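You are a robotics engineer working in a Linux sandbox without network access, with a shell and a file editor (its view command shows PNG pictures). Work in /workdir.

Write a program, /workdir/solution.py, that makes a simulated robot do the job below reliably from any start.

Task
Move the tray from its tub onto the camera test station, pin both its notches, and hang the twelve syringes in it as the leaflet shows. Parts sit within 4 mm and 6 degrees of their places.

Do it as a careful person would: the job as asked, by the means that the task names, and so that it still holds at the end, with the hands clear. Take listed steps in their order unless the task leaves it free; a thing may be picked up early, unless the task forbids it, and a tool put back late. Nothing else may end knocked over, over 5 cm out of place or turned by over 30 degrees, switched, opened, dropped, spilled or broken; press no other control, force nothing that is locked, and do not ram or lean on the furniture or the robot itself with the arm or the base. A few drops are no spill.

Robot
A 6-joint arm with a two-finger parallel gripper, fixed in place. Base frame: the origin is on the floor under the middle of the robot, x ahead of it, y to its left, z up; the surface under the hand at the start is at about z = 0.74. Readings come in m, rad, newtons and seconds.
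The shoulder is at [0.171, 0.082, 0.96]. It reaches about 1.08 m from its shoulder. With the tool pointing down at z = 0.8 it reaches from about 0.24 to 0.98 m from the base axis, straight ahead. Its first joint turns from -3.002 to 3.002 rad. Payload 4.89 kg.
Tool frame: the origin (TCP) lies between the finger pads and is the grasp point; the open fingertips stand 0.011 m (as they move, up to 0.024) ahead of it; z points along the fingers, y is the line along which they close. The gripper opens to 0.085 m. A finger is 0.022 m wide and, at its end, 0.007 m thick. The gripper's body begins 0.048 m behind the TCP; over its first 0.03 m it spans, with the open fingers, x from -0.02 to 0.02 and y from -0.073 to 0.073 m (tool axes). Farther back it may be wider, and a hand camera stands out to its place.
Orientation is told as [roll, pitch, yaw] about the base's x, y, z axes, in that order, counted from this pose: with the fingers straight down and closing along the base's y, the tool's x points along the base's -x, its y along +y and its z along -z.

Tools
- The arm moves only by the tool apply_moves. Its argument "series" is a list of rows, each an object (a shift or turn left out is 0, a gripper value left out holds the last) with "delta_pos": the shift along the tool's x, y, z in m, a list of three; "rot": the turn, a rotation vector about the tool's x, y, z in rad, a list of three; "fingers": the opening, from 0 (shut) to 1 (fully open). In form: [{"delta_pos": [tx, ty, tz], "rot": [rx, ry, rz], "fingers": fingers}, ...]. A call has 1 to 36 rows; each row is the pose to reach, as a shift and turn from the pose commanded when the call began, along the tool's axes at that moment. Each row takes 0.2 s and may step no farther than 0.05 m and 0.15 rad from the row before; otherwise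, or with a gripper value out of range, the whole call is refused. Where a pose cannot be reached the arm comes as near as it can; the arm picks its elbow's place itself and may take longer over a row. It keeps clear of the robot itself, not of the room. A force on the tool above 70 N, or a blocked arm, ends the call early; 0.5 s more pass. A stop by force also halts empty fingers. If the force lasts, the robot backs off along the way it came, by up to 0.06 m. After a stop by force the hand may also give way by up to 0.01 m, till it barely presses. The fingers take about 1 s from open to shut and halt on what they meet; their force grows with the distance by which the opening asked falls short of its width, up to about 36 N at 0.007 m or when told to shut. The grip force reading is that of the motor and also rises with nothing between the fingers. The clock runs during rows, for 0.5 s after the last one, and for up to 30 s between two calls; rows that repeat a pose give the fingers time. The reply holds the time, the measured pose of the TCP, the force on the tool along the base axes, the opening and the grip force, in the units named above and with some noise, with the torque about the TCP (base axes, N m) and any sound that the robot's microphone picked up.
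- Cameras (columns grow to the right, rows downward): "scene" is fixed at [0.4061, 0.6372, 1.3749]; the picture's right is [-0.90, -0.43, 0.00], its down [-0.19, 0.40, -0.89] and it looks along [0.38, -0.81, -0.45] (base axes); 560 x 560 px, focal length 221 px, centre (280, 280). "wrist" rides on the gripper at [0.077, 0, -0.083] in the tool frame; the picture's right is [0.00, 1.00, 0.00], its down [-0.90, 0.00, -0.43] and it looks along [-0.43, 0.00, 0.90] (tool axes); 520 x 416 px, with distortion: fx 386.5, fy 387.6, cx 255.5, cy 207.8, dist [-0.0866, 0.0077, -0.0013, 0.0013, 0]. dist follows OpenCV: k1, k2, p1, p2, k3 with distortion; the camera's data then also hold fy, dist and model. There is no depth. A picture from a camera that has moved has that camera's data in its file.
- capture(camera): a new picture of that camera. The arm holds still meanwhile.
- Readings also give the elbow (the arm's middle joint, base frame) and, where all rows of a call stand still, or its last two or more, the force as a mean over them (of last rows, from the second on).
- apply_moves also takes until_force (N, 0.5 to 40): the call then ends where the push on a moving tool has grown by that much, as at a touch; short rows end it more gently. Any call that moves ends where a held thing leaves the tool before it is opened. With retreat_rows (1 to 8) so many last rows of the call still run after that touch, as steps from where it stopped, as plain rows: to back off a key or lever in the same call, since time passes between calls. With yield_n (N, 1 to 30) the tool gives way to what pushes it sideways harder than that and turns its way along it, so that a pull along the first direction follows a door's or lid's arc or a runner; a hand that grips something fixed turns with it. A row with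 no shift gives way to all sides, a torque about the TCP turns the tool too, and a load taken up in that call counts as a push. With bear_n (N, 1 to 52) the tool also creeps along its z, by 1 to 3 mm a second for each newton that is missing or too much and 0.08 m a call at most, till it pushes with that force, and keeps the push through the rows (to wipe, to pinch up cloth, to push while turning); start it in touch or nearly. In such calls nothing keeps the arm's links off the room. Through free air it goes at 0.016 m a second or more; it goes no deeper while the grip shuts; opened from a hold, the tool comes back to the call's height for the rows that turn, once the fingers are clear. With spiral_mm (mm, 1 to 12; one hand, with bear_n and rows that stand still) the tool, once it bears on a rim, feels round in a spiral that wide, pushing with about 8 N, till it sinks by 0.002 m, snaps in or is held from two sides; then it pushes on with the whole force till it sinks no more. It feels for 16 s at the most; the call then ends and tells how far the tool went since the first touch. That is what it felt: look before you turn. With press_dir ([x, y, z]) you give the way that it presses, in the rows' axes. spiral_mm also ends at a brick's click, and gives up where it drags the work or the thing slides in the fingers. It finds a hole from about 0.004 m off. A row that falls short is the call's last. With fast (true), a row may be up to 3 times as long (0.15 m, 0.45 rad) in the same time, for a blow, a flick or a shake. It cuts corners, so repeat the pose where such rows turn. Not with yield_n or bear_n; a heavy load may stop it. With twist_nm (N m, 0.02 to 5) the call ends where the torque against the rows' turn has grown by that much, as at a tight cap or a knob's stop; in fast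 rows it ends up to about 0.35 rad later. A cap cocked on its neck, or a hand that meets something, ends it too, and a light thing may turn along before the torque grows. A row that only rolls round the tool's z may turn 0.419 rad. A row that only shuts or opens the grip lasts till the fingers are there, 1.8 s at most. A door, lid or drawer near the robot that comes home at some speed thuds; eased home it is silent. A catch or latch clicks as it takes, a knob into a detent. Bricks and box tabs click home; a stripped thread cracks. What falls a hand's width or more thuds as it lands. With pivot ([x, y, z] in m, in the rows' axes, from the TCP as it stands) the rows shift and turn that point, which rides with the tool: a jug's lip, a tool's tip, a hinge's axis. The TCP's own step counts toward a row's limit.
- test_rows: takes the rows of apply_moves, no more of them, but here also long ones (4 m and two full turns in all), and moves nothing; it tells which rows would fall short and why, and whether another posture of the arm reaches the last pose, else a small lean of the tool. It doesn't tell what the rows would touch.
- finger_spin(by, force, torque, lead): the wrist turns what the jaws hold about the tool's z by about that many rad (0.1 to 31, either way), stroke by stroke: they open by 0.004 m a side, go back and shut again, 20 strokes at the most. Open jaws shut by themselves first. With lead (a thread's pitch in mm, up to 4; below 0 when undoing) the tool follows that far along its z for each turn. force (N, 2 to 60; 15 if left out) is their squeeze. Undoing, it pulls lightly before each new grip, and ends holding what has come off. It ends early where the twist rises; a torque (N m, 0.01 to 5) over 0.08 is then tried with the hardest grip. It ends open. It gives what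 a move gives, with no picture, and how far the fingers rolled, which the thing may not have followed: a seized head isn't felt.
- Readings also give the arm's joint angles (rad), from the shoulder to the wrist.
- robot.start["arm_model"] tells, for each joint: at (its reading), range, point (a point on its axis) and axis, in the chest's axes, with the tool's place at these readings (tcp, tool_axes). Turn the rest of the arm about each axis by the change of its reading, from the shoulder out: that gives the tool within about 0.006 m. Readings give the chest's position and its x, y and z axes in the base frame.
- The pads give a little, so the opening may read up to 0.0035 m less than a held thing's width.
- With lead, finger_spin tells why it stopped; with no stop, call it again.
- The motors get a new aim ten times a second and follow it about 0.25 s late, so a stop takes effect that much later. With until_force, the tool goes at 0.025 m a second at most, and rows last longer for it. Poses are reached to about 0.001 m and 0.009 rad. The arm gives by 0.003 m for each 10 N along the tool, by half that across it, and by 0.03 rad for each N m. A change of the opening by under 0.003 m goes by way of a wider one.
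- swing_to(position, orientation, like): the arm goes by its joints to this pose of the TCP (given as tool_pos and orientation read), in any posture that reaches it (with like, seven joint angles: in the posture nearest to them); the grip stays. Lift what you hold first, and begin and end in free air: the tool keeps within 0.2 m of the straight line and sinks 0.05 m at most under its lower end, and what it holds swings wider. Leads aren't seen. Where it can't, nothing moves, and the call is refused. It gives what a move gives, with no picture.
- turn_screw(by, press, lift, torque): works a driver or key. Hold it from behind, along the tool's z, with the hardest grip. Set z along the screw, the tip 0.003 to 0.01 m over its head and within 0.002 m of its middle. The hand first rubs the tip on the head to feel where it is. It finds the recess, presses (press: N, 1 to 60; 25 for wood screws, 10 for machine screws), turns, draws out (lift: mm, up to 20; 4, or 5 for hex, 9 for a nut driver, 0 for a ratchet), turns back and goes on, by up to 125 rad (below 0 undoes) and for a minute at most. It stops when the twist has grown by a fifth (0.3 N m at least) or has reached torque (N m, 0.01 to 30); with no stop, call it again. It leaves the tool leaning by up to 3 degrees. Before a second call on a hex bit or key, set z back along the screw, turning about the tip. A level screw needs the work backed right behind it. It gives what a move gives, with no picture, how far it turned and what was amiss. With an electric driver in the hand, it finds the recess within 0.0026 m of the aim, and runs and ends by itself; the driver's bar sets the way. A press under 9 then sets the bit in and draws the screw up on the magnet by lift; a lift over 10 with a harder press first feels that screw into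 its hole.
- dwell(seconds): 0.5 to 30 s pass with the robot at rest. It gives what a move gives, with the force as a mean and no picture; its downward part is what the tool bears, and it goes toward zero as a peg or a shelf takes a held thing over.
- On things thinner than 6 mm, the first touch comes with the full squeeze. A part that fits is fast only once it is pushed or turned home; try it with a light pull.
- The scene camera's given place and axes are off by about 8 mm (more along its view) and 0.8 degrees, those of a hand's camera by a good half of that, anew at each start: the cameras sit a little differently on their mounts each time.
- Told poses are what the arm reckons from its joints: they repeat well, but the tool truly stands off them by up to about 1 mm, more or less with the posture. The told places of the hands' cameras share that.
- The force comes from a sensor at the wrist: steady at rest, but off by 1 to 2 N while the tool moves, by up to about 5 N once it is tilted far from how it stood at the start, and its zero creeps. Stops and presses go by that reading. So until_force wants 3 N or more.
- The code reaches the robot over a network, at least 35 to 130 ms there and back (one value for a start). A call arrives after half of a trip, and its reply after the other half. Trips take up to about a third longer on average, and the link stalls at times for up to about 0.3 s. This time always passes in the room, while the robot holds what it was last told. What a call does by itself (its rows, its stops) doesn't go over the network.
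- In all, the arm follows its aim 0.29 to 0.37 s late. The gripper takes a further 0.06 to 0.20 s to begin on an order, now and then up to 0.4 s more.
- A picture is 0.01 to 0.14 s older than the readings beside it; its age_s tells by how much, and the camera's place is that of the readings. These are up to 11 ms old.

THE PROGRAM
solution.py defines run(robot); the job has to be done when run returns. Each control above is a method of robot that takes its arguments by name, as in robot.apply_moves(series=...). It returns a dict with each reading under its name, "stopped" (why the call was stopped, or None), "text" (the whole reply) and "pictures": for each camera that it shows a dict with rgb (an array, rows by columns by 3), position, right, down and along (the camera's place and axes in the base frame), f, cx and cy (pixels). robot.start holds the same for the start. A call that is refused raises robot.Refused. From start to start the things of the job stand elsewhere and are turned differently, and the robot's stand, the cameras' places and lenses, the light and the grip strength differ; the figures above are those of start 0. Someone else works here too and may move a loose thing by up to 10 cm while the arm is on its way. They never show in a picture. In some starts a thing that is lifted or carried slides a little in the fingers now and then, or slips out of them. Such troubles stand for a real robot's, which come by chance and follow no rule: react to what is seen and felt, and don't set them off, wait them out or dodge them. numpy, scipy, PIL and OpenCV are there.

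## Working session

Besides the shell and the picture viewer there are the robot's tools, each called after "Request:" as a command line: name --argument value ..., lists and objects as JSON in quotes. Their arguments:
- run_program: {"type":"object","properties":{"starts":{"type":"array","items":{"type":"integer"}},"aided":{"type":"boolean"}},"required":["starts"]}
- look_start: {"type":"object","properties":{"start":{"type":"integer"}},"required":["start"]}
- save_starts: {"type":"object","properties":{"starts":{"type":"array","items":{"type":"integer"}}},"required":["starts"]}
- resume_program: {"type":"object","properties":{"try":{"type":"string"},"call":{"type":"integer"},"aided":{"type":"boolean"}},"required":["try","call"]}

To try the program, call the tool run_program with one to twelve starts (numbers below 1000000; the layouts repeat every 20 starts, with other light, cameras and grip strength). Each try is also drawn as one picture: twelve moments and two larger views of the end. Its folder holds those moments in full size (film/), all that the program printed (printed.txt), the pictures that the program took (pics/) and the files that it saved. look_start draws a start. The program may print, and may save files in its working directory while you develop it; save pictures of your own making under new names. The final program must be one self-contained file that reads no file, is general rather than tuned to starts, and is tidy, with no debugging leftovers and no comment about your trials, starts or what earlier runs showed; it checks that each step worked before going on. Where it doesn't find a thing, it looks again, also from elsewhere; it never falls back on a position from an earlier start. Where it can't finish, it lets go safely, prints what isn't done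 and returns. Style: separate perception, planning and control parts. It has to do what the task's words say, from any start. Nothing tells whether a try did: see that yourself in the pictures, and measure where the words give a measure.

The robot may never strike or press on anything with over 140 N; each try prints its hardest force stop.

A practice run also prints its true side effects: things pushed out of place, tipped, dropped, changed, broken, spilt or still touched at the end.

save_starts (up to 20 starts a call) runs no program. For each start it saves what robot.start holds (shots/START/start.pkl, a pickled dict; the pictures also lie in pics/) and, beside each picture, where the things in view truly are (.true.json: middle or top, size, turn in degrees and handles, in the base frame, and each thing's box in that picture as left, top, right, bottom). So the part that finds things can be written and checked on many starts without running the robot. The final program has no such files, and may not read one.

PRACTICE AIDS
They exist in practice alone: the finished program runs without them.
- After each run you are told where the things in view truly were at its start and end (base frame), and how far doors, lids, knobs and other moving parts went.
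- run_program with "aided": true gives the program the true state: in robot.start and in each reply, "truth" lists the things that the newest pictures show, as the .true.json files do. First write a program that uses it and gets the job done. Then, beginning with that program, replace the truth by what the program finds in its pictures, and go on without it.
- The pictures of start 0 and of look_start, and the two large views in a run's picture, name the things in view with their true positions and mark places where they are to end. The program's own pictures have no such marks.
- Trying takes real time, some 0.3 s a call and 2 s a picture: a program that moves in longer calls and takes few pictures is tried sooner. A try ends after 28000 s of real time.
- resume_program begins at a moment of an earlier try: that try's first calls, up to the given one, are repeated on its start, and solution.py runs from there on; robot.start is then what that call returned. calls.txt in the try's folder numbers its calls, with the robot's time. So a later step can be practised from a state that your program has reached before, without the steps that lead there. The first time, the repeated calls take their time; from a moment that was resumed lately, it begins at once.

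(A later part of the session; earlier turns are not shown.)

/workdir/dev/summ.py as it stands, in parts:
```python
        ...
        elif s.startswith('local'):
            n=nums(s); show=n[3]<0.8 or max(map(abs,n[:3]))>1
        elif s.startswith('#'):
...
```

Request:
run_program --starts '[0,1,2,3,4,5,6,7]' --aided true

```text
start 0: the program ran to its end; ended at 461 s after 266 calls; force stops 0; side effects: none; picture: runs/008_start0/film.png
truly, at the start (base frame, m): wide-bore test tray middle [1.042, 0.114, 0.826], turned -151.0 degrees; locating pin middle [0.548, -0.216, 0.841], turned 45.0 degrees; locating pin middle [0.506, -0.258, 0.841], turned 45.0 degrees; red test syringe middle [0.718, -0.357, 0.815], turned 45.0 degrees; red test syringe middle [0.679, -0.318, 0.815], turned 45.0 degrees; red test syringe middle [0.64, -0.279, 0.815], turned 45.0 degrees; red test syringe middle [0.601, -0.24, 0.815], turned 45.0 degrees; blue test syringe middle [0.682, -0.392, 0.815], turned 45.0 degrees; blue test syringe middle [0.643, -0.354, 0.815], turned 45.0 degrees; blue test syringe middle [0.605, -0.315, 0.815], turned 45.0 degrees; blue test syringe middle [0.566, -0.276, 0.815], turned 45.0 degrees; green test syringe middle [0.647, -0.428, 0.815], turned 45.0 degrees; green test syringe middle [0.608, -0.389, 0.815], turned 45.0 degrees; green test syringe middle [0.569, -0.35, 0.815], turned 45.0 degrees; green test syringe middle [0.53, -0.311, 0.815], turned 45.0 degrees
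truly, at the end (base frame, m): wide-bore test tray middle [0.793, -0.125, 0.845], turned -135.0 degrees; locating pin middle [0.881, -0.038, 0.834], turned 45.0 degrees; locating pin middle [0.71, -0.209, 0.834], turned 45.0 degrees; red test syringe middle [0.781, -0.041, 0.827], turned 46.0 degrees; red test syringe middle [0.739, -0.143, 0.827], turned 45.0 degrees; red test syringe middle [0.8, -0.156, 0.827], turned 46.0 degrees; red test syringe middle [0.902, -0.113, 0.827], turned 45.0 degrees; blue test syringe middle [0.685, -0.138, 0.827], turned 45.0 degrees; blue test syringe middle [0.835, -0.046, 0.827], turned 45.0 degrees; blue test syringe middle [0.752, -0.204, 0.827], turned 45.0 degrees; blue test syringe middle [0.853, -0.161, 0.827], turned 45.0 degrees; green test syringe middle [0.733, -0.089, 0.827], turned 45.0 degrees; green test syringe middle [0.787, -0.095, 0.827], turned 44.0 degrees; green test syringe middle [0.848, -0.108, 0.827], turned 45.0 degrees; green test syringe middle [0.806, -0.21, 0.827], turned 45.0 degrees

start 1: the program ran to its end; ended at 452 s after 269 calls; force stops 0; side effects: none; picture: runs/008_start1/film.png
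truly, at the start (base frame, m): wide-bore test tray middle [0.946, 0.162, 0.826], turned -105.0 degrees; locating pin middle [0.442, -0.18, 0.841], turned 45.0 degrees; locating pin middle [0.4, -0.223, 0.841], turned 45.0 degrees; red test syringe middle [0.612, -0.322, 0.815], turned 45.0 degrees; red test syringe middle [0.573, -0.283, 0.815], turned 45.0 degrees; red test syringe middle [0.534, -0.244, 0.815], turned 45.0 degrees; red test syringe middle [0.495, -0.205, 0.815], turned 45.0 degrees; blue test syringe middle [0.576, -0.357, 0.815], turned 45.0 degrees; blue test syringe middle [0.537, -0.318, 0.815], turned 45.0 degrees; blue test syringe middle [0.499, -0.279, 0.815], turned 45.0 degrees; blue test syringe middle [0.46, -0.24, 0.815], turned 45.0 degrees; green test syringe middle [0.541, -0.392, 0.815], turned 45.0 degrees; green test syringe middle [0.502, -0.354, 0.815], turned 45.0 degrees; green test syringe middle [0.463, -0.315, 0.815], turned 45.0 degrees; green test syringe middle [0.424, -0.276, 0.815], turned 45.0 degrees; green clean-room t-shirt middle [0.255, -0.686, 0.76], its own corners (two of the hem, then the upper outer ends) [[0.02, -0.582, 0.742], [0.22, -0.611, 0.741], [0.287, -0.673, 0.758], [0.049, -0.52, 0.745]], the middle of its top edge [0.302, -0.589, 0.747], 24% lying open
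truly, at the end (base frame, m): wide-bore test tray middle [0.69, -0.088, 0.845], turned -135.0 degrees; locating pin middle [0.775, -0.003, 0.834], turned 46.0 degrees; locating pin middle [0.604, -0.174, 0.834], turned 45.0 degrees; red test syringe middle [0.678, -0.004, 0.827], turned 45.0 degrees; red test syringe middle [0.636, -0.106, 0.827], turned 45.0 degrees; red test syringe middle [0.696, -0.119, 0.827], turned 45.0 degrees; red test syringe middle [0.799, -0.076, 0.827], turned 45.0 degrees; blue test syringe middle [0.582, -0.1, 0.827], turned 44.0 degrees; blue test syringe middle [0.732, -0.009, 0.827], turned 45.0 degrees; blue test syringe middle [0.648, -0.167, 0.827], turned 45.0 degrees; blue test syringe middle [0.75, -0.124, 0.827], turned 45.0 degrees; green test syringe middle [0.63, -0.052, 0.827], turned 45.0 degrees; green test syringe middle [0.683, -0.058, 0.827], turned 45.0 degrees; green test syringe middle [0.745, -0.07, 0.827], turned 46.0 degrees; green test syringe middle [0.702, -0.172, 0.827], turned 44.0 degrees; leaflet middle [0.883, -0.412, 0.873], turned -130.0 degrees

start 2: the program ran to its end; ended at 459 s after 265 calls; force stops 0; side effects: none; picture: runs/008_start2/film.png
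truly, at the start (base frame, m): wide-bore test tray middle [0.98, -0.095, 0.826], turned -135.0 degrees; locating pin middle [0.477, -0.357, 0.841], turned 45.0 degrees; locating pin middle [0.435, -0.4, 0.841], turned 45.0 degrees; red test syringe middle [0.647, -0.499, 0.815], turned 45.0 degrees; red test syringe middle [0.608, -0.46, 0.815], turned 45.0 degrees; red test syringe middle [0.569, -0.421, 0.815], turned 45.0 degrees; red test syringe middle [0.53, -0.382, 0.815], turned 45.0 degrees; blue test syringe middle [0.612, -0.534, 0.815], turned 45.0 degrees; blue test syringe middle [0.573, -0.495, 0.815], turned 45.0 degrees; blue test syringe middle [0.534, -0.456, 0.815], turned 45.0 degrees; blue test syringe middle [0.495, -0.417, 0.815], turned 45.0 degrees; green test syringe middle [0.576, -0.569, 0.815], turned 45.0 degrees; green test syringe middle [0.537, -0.53, 0.815], turned 45.0 degrees; green test syringe middle [0.499, -0.491, 0.815], turned 45.0 degrees; green test syringe middle [0.46, -0.453, 0.815], turned 45.0 degrees
truly, at the end (base frame, m): wide-bore test tray middle [0.724, -0.265, 0.845], turned -135.0 degrees; locating pin middle [0.81, -0.179, 0.834], turned 45.0 degrees; locating pin middle [0.639, -0.35, 0.834], turned 45.0 degrees; red test syringe middle [0.712, -0.18, 0.827], turned 45.0 degrees; red test syringe middle [0.67, -0.283, 0.827], turned 45.0 degrees; red test syringe middle [0.73, -0.295, 0.827], turned 39.0 degrees; red test syringe middle [0.833, -0.253, 0.827], turned 53.0 degrees; blue test syringe middle [0.616, -0.277, 0.827], turned 38.0 degrees; blue test syringe middle [0.766, -0.186, 0.827], turned 45.0 degrees; blue test syringe middle [0.683, -0.344, 0.827], turned 45.0 degrees; blue test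 syringe middle [0.785, -0.301, 0.827], turned 45.0 degrees; green test syringe middle [0.664, -0.229, 0.827], turned 45.0 degrees; green test syringe middle [0.718, -0.234, 0.827], turned 45.0 degrees; green test syringe middle [0.779, -0.248, 0.827], turned 45.0 degrees; green test syringe middle [0.737, -0.349, 0.827], turned 45.0 degrees; leaflet middle [0.917, -0.544, 0.873], turned -139.0 degrees

start 3: the program ran to its end; ended at 448 s after 268 calls; force stops 0; side effects: none; picture: runs/008_start3/film.png
truly, at the start (base frame, m): wide-bore test tray middle [0.974, 0.125, 0.826], turned -150.0 degrees; locating pin middle [0.442, -0.18, 0.841], turned 45.0 degrees; locating pin middle [0.4, -0.223, 0.841], turned 45.0 degrees; red test syringe middle [0.612, -0.322, 0.815], turned 45.0 degrees; red test syringe middle [0.573, -0.283, 0.815], turned 45.0 degrees; red test syringe middle [0.534, -0.244, 0.815], turned 45.0 degrees; red test syringe middle [0.495, -0.205, 0.815], turned 45.0 degrees; blue test syringe middle [0.576, -0.357, 0.815], turned 45.0 degrees; blue test syringe middle [0.537, -0.318, 0.815], turned 45.0 degrees; blue test syringe middle [0.499, -0.279, 0.815], turned 45.0 degrees; blue test syringe middle [0.46, -0.24, 0.815], turned 45.0 degrees; green test syringe middle [0.541, -0.392, 0.815], turned 45.0 degrees; green test syringe middle [0.502, -0.354, 0.815], turned 45.0 degrees; green test syringe middle [0.463, -0.315, 0.815], turned 45.0 degrees; green test syringe middle [0.424, -0.276, 0.815], turned 45.0 degrees
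truly, at the end (base frame, m): wide-bore test tray middle [0.689, -0.089, 0.845], turned -135.0 degrees; locating pin middle [0.775, -0.003, 0.834], turned 44.0 degrees; locating pin middle [0.604, -0.174, 0.834], turned 44.0 degrees; red test syringe middle [0.677, -0.004, 0.827], turned 44.0 degrees; red test syringe middle [0.634, -0.106, 0.827], turned 46.0 degrees; red test syringe middle [0.696, -0.119, 0.827], turned 44.0 degrees; red test syringe middle [0.797, -0.076, 0.827], turned 44.0 degrees; blue test syringe middle [0.581, -0.101, 0.827], turned 44.0 degrees; blue test syringe middle [0.731, -0.01, 0.827], turned 45.0 degrees; blue test syringe middle [0.648, -0.167, 0.827], turned 45.0 degrees; blue test syringe middle [0.749, -0.125, 0.827], turned 44.0 degrees; green test syringe middle [0.629, -0.053, 0.827], turned 45.0 degrees; green test syringe middle [0.682, -0.058, 0.827], turned 45.0 degrees; green test syringe middle [0.743, -0.07, 0.827], turned 45.0 degrees; green test syringe middle [0.701, -0.173, 0.827], turned 45.0 degrees; leaflet middle [0.877, -0.363, 0.873], turned -151.0 degrees

start 4: the program ran to its end; ended at 449 s after 265 calls; force stops 0; side effects: none; picture: runs/008_start4/film.png
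truly, at the start (base frame, m): wide-bore test tray middle [0.925, 0.099, 0.826], turned -132.0 degrees; locating pin middle [0.407, -0.216, 0.841], turned 45.0 degrees; locating pin middle [0.364, -0.258, 0.841], turned 45.0 degrees; red test syringe middle [0.576, -0.357, 0.815], turned 45.0 degrees; red test syringe middle [0.537, -0.318, 0.815], turned 45.0 degrees; red test syringe middle [0.499, -0.279, 0.815], turned 45.0 degrees; red test syringe middle [0.46, -0.24, 0.815], turned 45.0 degrees; blue test syringe middle [0.541, -0.392, 0.815], turned 45.0 degrees; blue test syringe middle [0.502, -0.354, 0.815], turned 45.0 degrees; blue test syringe middle [0.463, -0.315, 0.815], turned 45.0 degrees; blue test syringe middle [0.424, -0.276, 0.815], turned 45.0 degrees; green test syringe middle [0.506, -0.428, 0.815], turned 45.0 degrees; green test syringe middle [0.467, -0.389, 0.815], turned 45.0 degrees; green test syringe middle [0.428, -0.35, 0.815], turned 45.0 degrees; green test syringe middle [0.389, -0.311, 0.815], turned 45.0 degrees
truly, at the end (base frame, m): wide-bore test tray middle [0.655, -0.123, 0.845], turned -135.0 degrees; locating pin middle [0.739, -0.038, 0.834], turned 44.0 degrees; locating pin middle [0.569, -0.209, 0.834], turned 44.0 degrees; red test syringe middle [0.643, -0.039, 0.827], turned 45.0 degrees; red test syringe middle [0.601, -0.141, 0.827], turned 45.0 degrees; red test syringe middle [0.662, -0.154, 0.827], turned 45.0 degrees; red test syringe middle [0.763, -0.111, 0.827], turned 44.0 degrees; blue test syringe middle [0.547, -0.136, 0.827], turned 45.0 degrees; blue test syringe middle [0.696, -0.045, 0.827], turned 45.0 degrees; blue test syringe middle [0.614, -0.202, 0.827], turned 45.0 degrees;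 blue test syringe middle [0.716, -0.16, 0.827], turned 45.0 degrees; green test syringe middle [0.595, -0.088, 0.827], turned 45.0 degrees; green test syringe middle [0.649, -0.093, 0.827], turned 45.0 degrees; green test syringe middle [0.709, -0.106, 0.827], turned 45.0 degrees; green test syringe middle [0.668, -0.208, 0.827], turned 45.0 degrees; leaflet middle [0.96, -0.281, 0.873], turned -123.0 degrees

start 5: the program ran to its end; ended at 435 s after 267 calls; force stops 0; side effects: none; picture: runs/008_start5/film.png
truly, at the start (base frame, m): wide-bore test tray middle [0.988, 0.048, 0.826], turned -132.0 degrees; locating pin middle [0.477, -0.286, 0.841], turned 45.0 degrees; locating pin middle [0.435, -0.329, 0.841], turned 45.0 degrees; red test syringe middle [0.647, -0.428, 0.815], turned 45.0 degrees; red test syringe middle [0.608, -0.389, 0.815], turned 45.0 degrees; red test syringe middle [0.569, -0.35, 0.815], turned 45.0 degrees; red test syringe middle [0.53, -0.311, 0.815], turned 45.0 degrees; blue test syringe middle [0.612, -0.463, 0.815], turned 45.0 degrees; blue test syringe middle [0.573, -0.424, 0.815], turned 45.0 degrees; blue test syringe middle [0.495, -0.346, 0.815], turned 45.0 degrees; green test syringe middle [0.576, -0.499, 0.815], turned 45.0 degrees; green test syringe middle [0.537, -0.46, 0.815], turned 45.0 degrees; green test syringe middle [0.499, -0.421, 0.815], turned 45.0 degrees; green test syringe middle [0.46, -0.382, 0.815], turned 45.0 degrees; green clean-room t-shirt middle [0.291, -0.792, 0.76], its own corners (two of the hem, then the upper outer ends) [[0.055, -0.688, 0.742], [0.255, -0.717, 0.741], [0.322, -0.779, 0.758], [0.085, -0.626, 0.745]], the middle of its top edge [0.338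, -0.695, 0.747], 24% lying open
truly, at the end (base frame, m): wide-bore test tray middle [0.725, -0.194, 0.845], turned -135.0 degrees; locating pin middle [0.81, -0.109, 0.834], turned 45.0 degrees; locating pin middle [0.639, -0.28, 0.834], turned 45.0 degrees; red test syringe middle [0.713, -0.11, 0.827], turned 45.0 degrees; red test syringe middle [0.671, -0.212, 0.827], turned 45.0 degrees; red test syringe middle [0.732, -0.225, 0.827], turned 45.0 degrees; red test syringe middle [0.834, -0.182, 0.827], turned 45.0 degrees; blue test syringe middle [0.617, -0.206, 0.827], turned 45.0 degrees; blue test syringe middle [0.767, -0.115, 0.827], turned 45.0 degrees; blue test syringe middle [0.684, -0.272, 0.827], turned 46.0 degrees; blue test syringe middle [0.786, -0.229, 0.827], turned 46.0 degrees; green test syringe middle [0.665, -0.158, 0.827], turned 45.0 degrees; green test syringe middle [0.719, -0.163, 0.827], turned 45.0 degrees; green test syringe middle [0.78, -0.176, 0.827], turned 45.0 degrees; green test syringe middle [0.738, -0.278, 0.827], turned 45.0 degrees; leaflet middle [1.023, -0.369, 0.873], turned -148.0 degrees

start 6: the program ran to its end; ended at 453 s after 267 calls; force stops 0; side effects: none; picture: runs/008_start6/film.png
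truly, at the start (base frame, m): wide-bore test tray middle [0.877, 0.065, 0.826], turned -143.0 degrees; locating pin middle [0.407, -0.286, 0.841], turned 45.0 degrees; locating pin middle [0.364, -0.329, 0.841], turned 45.0 degrees; red test syringe middle [0.576, -0.428, 0.815], turned 45.0 degrees; red test syringe middle [0.537, -0.389, 0.815], turned 45.0 degrees; red test syringe middle [0.499, -0.35, 0.815], turned 45.0 degrees; red test syringe middle [0.46, -0.311, 0.815], turned 45.0 degrees; blue test syringe middle [0.541, -0.463, 0.815], turned 45.0 degrees; blue test syringe middle [0.502, -0.424, 0.815], turned 45.0 degrees; blue test syringe middle [0.463, -0.385, 0.815], turned 45.0 degrees; blue test syringe middle [0.424, -0.346, 0.815], turned 45.0 degrees; green test syringe middle [0.506, -0.499, 0.815], turned 45.0 degrees; green test syringe middle [0.467, -0.46, 0.815], turned 45.0 degrees; green test syringe middle [0.428, -0.421, 0.815], turned 45.0 degrees; green test syringe middle [0.389, -0.382, 0.815], turned 45.0 degrees
truly, at the end (base frame, m): wide-bore test tray middle [0.655, -0.194, 0.845], turned -135.0 degrees; locating pin middle [0.74, -0.109, 0.834], turned 45.0 degrees; locating pin middle [0.569, -0.28, 0.834], turned 45.0 degrees; red test syringe middle [0.643, -0.11, 0.827], turned 45.0 degrees; red test syringe middle [0.6, -0.211, 0.827], turned 45.0 degrees; red test syringe middle [0.661, -0.224, 0.827], turned 45.0 degrees; red test syringe middle [0.764, -0.182, 0.827], turned 44.0 degrees; blue test syringe middle [0.546, -0.206, 0.827], turned 45.0 degrees; blue test syringe middle [0.696, -0.115, 0.827], turned 45.0 degrees; blue test syringe middle [0.612, -0.272, 0.827], turned 45.0 degrees; blue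 test syringe middle [0.715, -0.23, 0.827], turned 45.0 degrees; green test syringe middle [0.595, -0.157, 0.827], turned 45.0 degrees; green test syringe middle [0.649, -0.163, 0.827], turned 45.0 degrees; green test syringe middle [0.709, -0.176, 0.827], turned 45.0 degrees; green test syringe middle [0.666, -0.278, 0.827], turned 45.0 degrees; leaflet middle [0.832, -0.502, 0.873], turned -141.0 degrees

start 7: the program ran to its end; ended at 466 s after 268 calls; force stops 0; side effects: none; picture: runs/008_start7/film.png
truly, at the start (base frame, m): wide-bore test tray middle [1.053, 0.119, 0.826], turned -145.0 degrees; locating pin middle [0.548, -0.216, 0.841], turned 45.0 degrees; locating pin middle [0.506, -0.258, 0.841], turned 45.0 degrees; red test syringe middle [0.679, -0.318, 0.815], turned 45.0 degrees; red test syringe middle [0.64, -0.279, 0.815], turned 45.0 degrees; red test syringe middle [0.601, -0.241, 0.815], turned 45.0 degrees; blue test syringe middle [0.643, -0.354, 0.815], turned 45.0 degrees; blue test syringe middle [0.605, -0.315, 0.815], turned 45.0 degrees; blue test syringe middle [0.566, -0.276, 0.815], turned 45.0 degrees; green test syringe middle [0.647, -0.428, 0.815], turned 45.0 degrees; green test syringe middle [0.608, -0.389, 0.815], turned 45.0 degrees; green test syringe middle [0.569, -0.35, 0.815], turned 45.0 degrees; green test syringe middle [0.53, -0.311, 0.815], turned 45.0 degrees
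truly, at the end (base frame, m): wide-bore test tray middle [0.794, -0.124, 0.845], turned -135.0 degrees; locating pin middle [0.881, -0.038, 0.834], turned 45.0 degrees; locating pin middle [0.71, -0.209, 0.834], turned 45.0 degrees; red test syringe middle [0.782, -0.04, 0.827], turned 45.0 degrees; red test syringe middle [0.74, -0.141, 0.827], turned 45.0 degrees; red test syringe middle [0.801, -0.154, 0.827], turned 45.0 degrees; red test syringe middle [0.902, -0.112, 0.827], turned 45.0 degrees; blue test syringe middle [0.686, -0.136, 0.827], turned 38.0 degrees; blue test syringe middle [0.835, -0.045, 0.827], turned 44.0 degrees; blue test syringe middle [0.753, -0.203, 0.827], turned 45.0 degrees; blue test syringe middle [0.854, -0.16, 0.827], turned 45.0 degrees; green test syringe middle [0.734, -0.088, 0.827], turned 45.0 degrees; green test syringe middle [0.788, -0.094, 0.827], turned 45.0 degrees; green test syringe middle [0.848, -0.106, 0.827], turned 44.0 degrees; green test syringe middle [0.807, -0.208, 0.827], turned 44.0 degrees; leaflet middle [1.098, -0.31, 0.873], turned -127.0 degrees
```

```bash
cd /workdir; sed -i 's/show=n\[3\]<0.8 or/show=n[3]<0.6 or/' dev/summ.py; python3 dev/summ.py runs/008_start*
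```

```text
===== runs/008_start0
                   #13 TRUTH test tray tub ([1.042, 0.114, 0.788], -151.0, 0)
                   #33 set down [ 0.2603 -0.1407  0.3839]
                   #40 seated [ 1.0567 -0.6673 -0.3482  1.0551  0.1184  0.0811] 0.102 [ 0.0016 -0.0013  0.002  -0.0036 -0.0036  0.004 ]
  PIN              #49 held [ 0.48    0.3947 -1.7835] [0.0251 1.5854 0.0359] 0.926 [ 0.8806 -0.0384  0.9286]
  PIN              #51 TRUTH locating pin [0.88, -0.04, 0.86] 45.0 3
  PIN              #63 held [ 0.4969 -0.2239 -1.3274] [-0.0113  2.1365 -0.1574] 0.824 [ 0.5052 -0.2574  0.929 ]
  SYRINGE 21 green #239 held [ 0.4902 -0.6529 -1.9352] [-0.4349 -0.0824  0.0152] 0.933 [ 0.6458 -0.427   0.9871]
  SYRINGE 21 green #243 local [ 1.373   0.2549 -0.0075] 0.699
   last #266 
===== runs/008_start1
                   #21 TRUTH test tray tub ([0.946, 0.162, 0.788], -105.0, 0)
                   #31 held [ 0.3712  0.3689 -5.7847] [-0.0739 -0.431  -0.0136] 0.987 [ 0.6901 -0.0879  0.8658]
                   #36 set down [ 0.0002 -0.7538 -0.0058]
                   #43 seated [-0.5813  0.6813  0.2549 -0.5816  0.2655  0.2244] 0.062 [ 0.0066 -0.002  -0.0083 -0.0024  0.0021  0.0075]
  PIN              #54 TRUTH locating pin [0.78, -0.0, 0.86] 45.0 3
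   last #269 
===== runs/008_start2
                   #17 TRUTH test tray tub ([0.98, -0.095, 0.788], -135.0, 0)
                   #32 set down [ 0.0103 -0.6616 -0.0205]
                   #39 seated [ 0.174  -0.1463  0.5845  0.1678  0.9079 -0.7829] 0.378 [ 0.0002 -0.0006  0.0008 -0.0107 -0.0022 -0.0068]
  PIN              #46 held [ 0.2132 -0.4096 -2.3737] [ 0.082   1.8842 -0.0855] 0.846 [ 0.4759 -0.3566  0.9288]
  PIN              #50 TRUTH locating pin [0.81, -0.18, 0.86] 45.0 3
  PIN              #62 held [ 0.6092 -0.3562 -2.682 ] [-0.2751  2.5607 -0.093 ] 0.914 [ 0.4342 -0.3985  0.9279]
  PIN              #64 TRUTH locating pin [0.64, -0.35, 0.94] 45.0 3
  PIN              #66 TRUTH locating pin [0.64, -0.35, 0.86] 45.0 3
  PIN              #68 inserted False [ 0.3243 -0.0944 -1.6519]
  SYRINGE 2 blue 4 #98 local [ 1.1476  0.0222 -0.1987] 0.948
  SYRINGE 21 green #238 held [ 1.6379 -0.4216 -0.5617] [ 0.1299 -0.1401  0.0089] 0.933 [ 0.5762 -0.5692  0.9899]
  SYRINGE 23 blue  #256 held [  0.5468  -0.3604 -21.1488] [-0.473  -0.4776  0.0018] 0.889 [ 0.6172 -0.2785  0.9694]
   last #265 
===== runs/008_start3
                   #19 TRUTH test tray tub ([0.974, 0.125, 0.788], -150.0, 0)
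                   #35 set down [-0.0631 -0.0757  0.2389]
                   #42 seated [ 0.3092 -0.2327  0.0015  0.3088  0.0276 -0.327 ] 0.102 [-0.0054  0.0033  0.002  -0.0093 -0.0035  0.    ]
  PIN              #49 held [ 0.9239 -0.1335 -1.7695] [0.1981 0.9598 0.1433] 0.831 [ 0.4419 -0.1821  0.9289]
  PIN              #53 TRUTH locating pin [0.77, -0.0, 0.86] 44.0 3
  PIN              #67 held [ 0.3854 -0.2015 -1.7368] [-0.1012  1.5657  0.1928] 0.828 [ 0.6038 -0.1751  0.9301]
  PIN              #69 TRUTH locating pin [0.6, -0.17, 0.86] 44.0 4
   last #268 
===== runs/008_start4
                   #13 TRUTH test tray tub ([0.925, 0.099, 0.788], -132.0, 0)
                   #25 held [ 0.0482 -1.8137 -0.2643] [ 0.0493 -0.0419 -0.1095] 0.985 [0.9271 0.0975 0.8709]
                   #32 set down [ 0.5326 -0.3948  0.551 ]
                   #39 seated [-1.2059  0.2174  0.0888 -1.2063  0.5418 -0.1958] 0.093 [-0.0014  0.0014  0.0045  0.0037 -0.0047  0.0023]
  PIN              #46 held [ 0.5066  0.3551 -1.5081] [-0.1786  1.5728  0.2198] 0.891 [ 0.4082 -0.2151  0.9296]
  PIN              #50 TRUTH locating pin [0.74, -0.04, 0.86] 44.0 3
  PIN              #62 held [-0.3185  0.582  -1.9976] [-0.0064  2.4883  0.182 ] 0.969 [ 0.3655 -0.2567  0.9287]
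  PIN              #64 TRUTH locating pin [0.57, -0.21, 0.94] 45.0 3
  PIN              #66 TRUTH locating pin [0.57, -0.21, 0.86] 44.0 3
   last #265 
===== runs/008_start5
                   #15 TRUTH test tray tub ([0.988, 0.048, 0.788], -132.0, 0)
                   #34 set down [ 0.7601 -0.1048 -0.2461]
                   #41 seated [-1.1267  0.1204  0.1029 -1.1275  0.4441 -0.4382] 0.158 [-0.     -0.0003 -0.0115 -0.0002  0.0033 -0.0103]
  PIN              #64 held [ 0.5424 -0.3124 -2.036 ] [ 0.0941  2.8265 -0.1031] 0.957 [ 0.4345 -0.3292  0.9285]
  PIN              #66 TRUTH locating pin [0.64, -0.28, 0.94] 45.0 3
  PIN              #68 TRUTH locating pin [0.64, -0.28, 0.86] 45.0 3
   last #267 
===== runs/008_start6
                   #19 TRUTH test tray tub ([0.877, 0.065, 0.788], -143.0, 0)
                   #34 set down [ 0.2419 -0.0577  0.529 ]
                   #41 seated [-0.9243  0.7122  0.2805 -0.926  -0.1869  0.3819] 0.028 [-0.0002 -0.001  -0.0046  0.0019 -0.0064 -0.0042]
  PIN              #50 held [ 0.7602 -0.0584 -1.807 ] [-0.0445  1.1724  0.0303] 0.969 [ 0.741  -0.1099  0.9275]
  PIN              #52 TRUTH locating pin [0.74, -0.11, 0.86] 45.0 3
  PIN              #66 held [ 0.6627  0.21   -2.5427] [-0.041  2.225  0.207] 0.903 [ 0.5701 -0.2806  0.9289]
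   last #267 
===== runs/008_start7
                   #15 TRUTH test tray tub ([1.053, 0.119, 0.788], -145.0, 0)
                   #35 set down [-0.2293 -0.1264  0.5363]
                   #42 seated [ 0.6916 -1.0316  0.4421  0.6883  0.1807  0.1084] 0.109 [-0.0019  0.0008 -0.0088 -0.003   0.0008  0.0053]
  PIN              #51 held [ 0.3844 -0.1485 -1.5937] [-0.5302  1.8239  0.1128] 0.938 [ 0.8829 -0.0382  0.9297]
  PIN              #65 held [ 0.8383  0.4126 -2.0968] [-0.254   1.9451  0.2032] 0.875 [ 0.5069 -0.2577  0.9293]
  SYRINGE 2 blue 4 #97 held [ 1.0338  0.269  -1.5199] [-0.7358 -0.1589  0.0218] 0.921 [ 0.5667 -0.2752  0.9884]
  SYRINGE 9 red 1  #145 held [ 1.2439  0.3371 -2.1486] [-0.6465  0.1887 -0.0123] 0.933 [ 0.6414 -0.2786  0.9876]
  SYRINGE 19 red 3 #231 inserted False [ 0.4912  0.1855 -0.9999]
  SYRINGE 23 blue  #257 held [ 0.8347  0.2865 -1.925 ] [-0.5304  0.2386  0.005 ] 0.978 [ 0.6832 -0.3925  0.9875]
  SYRINGE 23 blue  #259 held [  4.1613   0.614  -21.0331] [ 0.5819 -0.2433 -0.0214] 0.933 [ 0.6906 -0.1383  0.97  ]
  SYRINGE 23 blue  #261 local [ 0.2127  0.4346 -0.1089] 0.546
   last #268 
```

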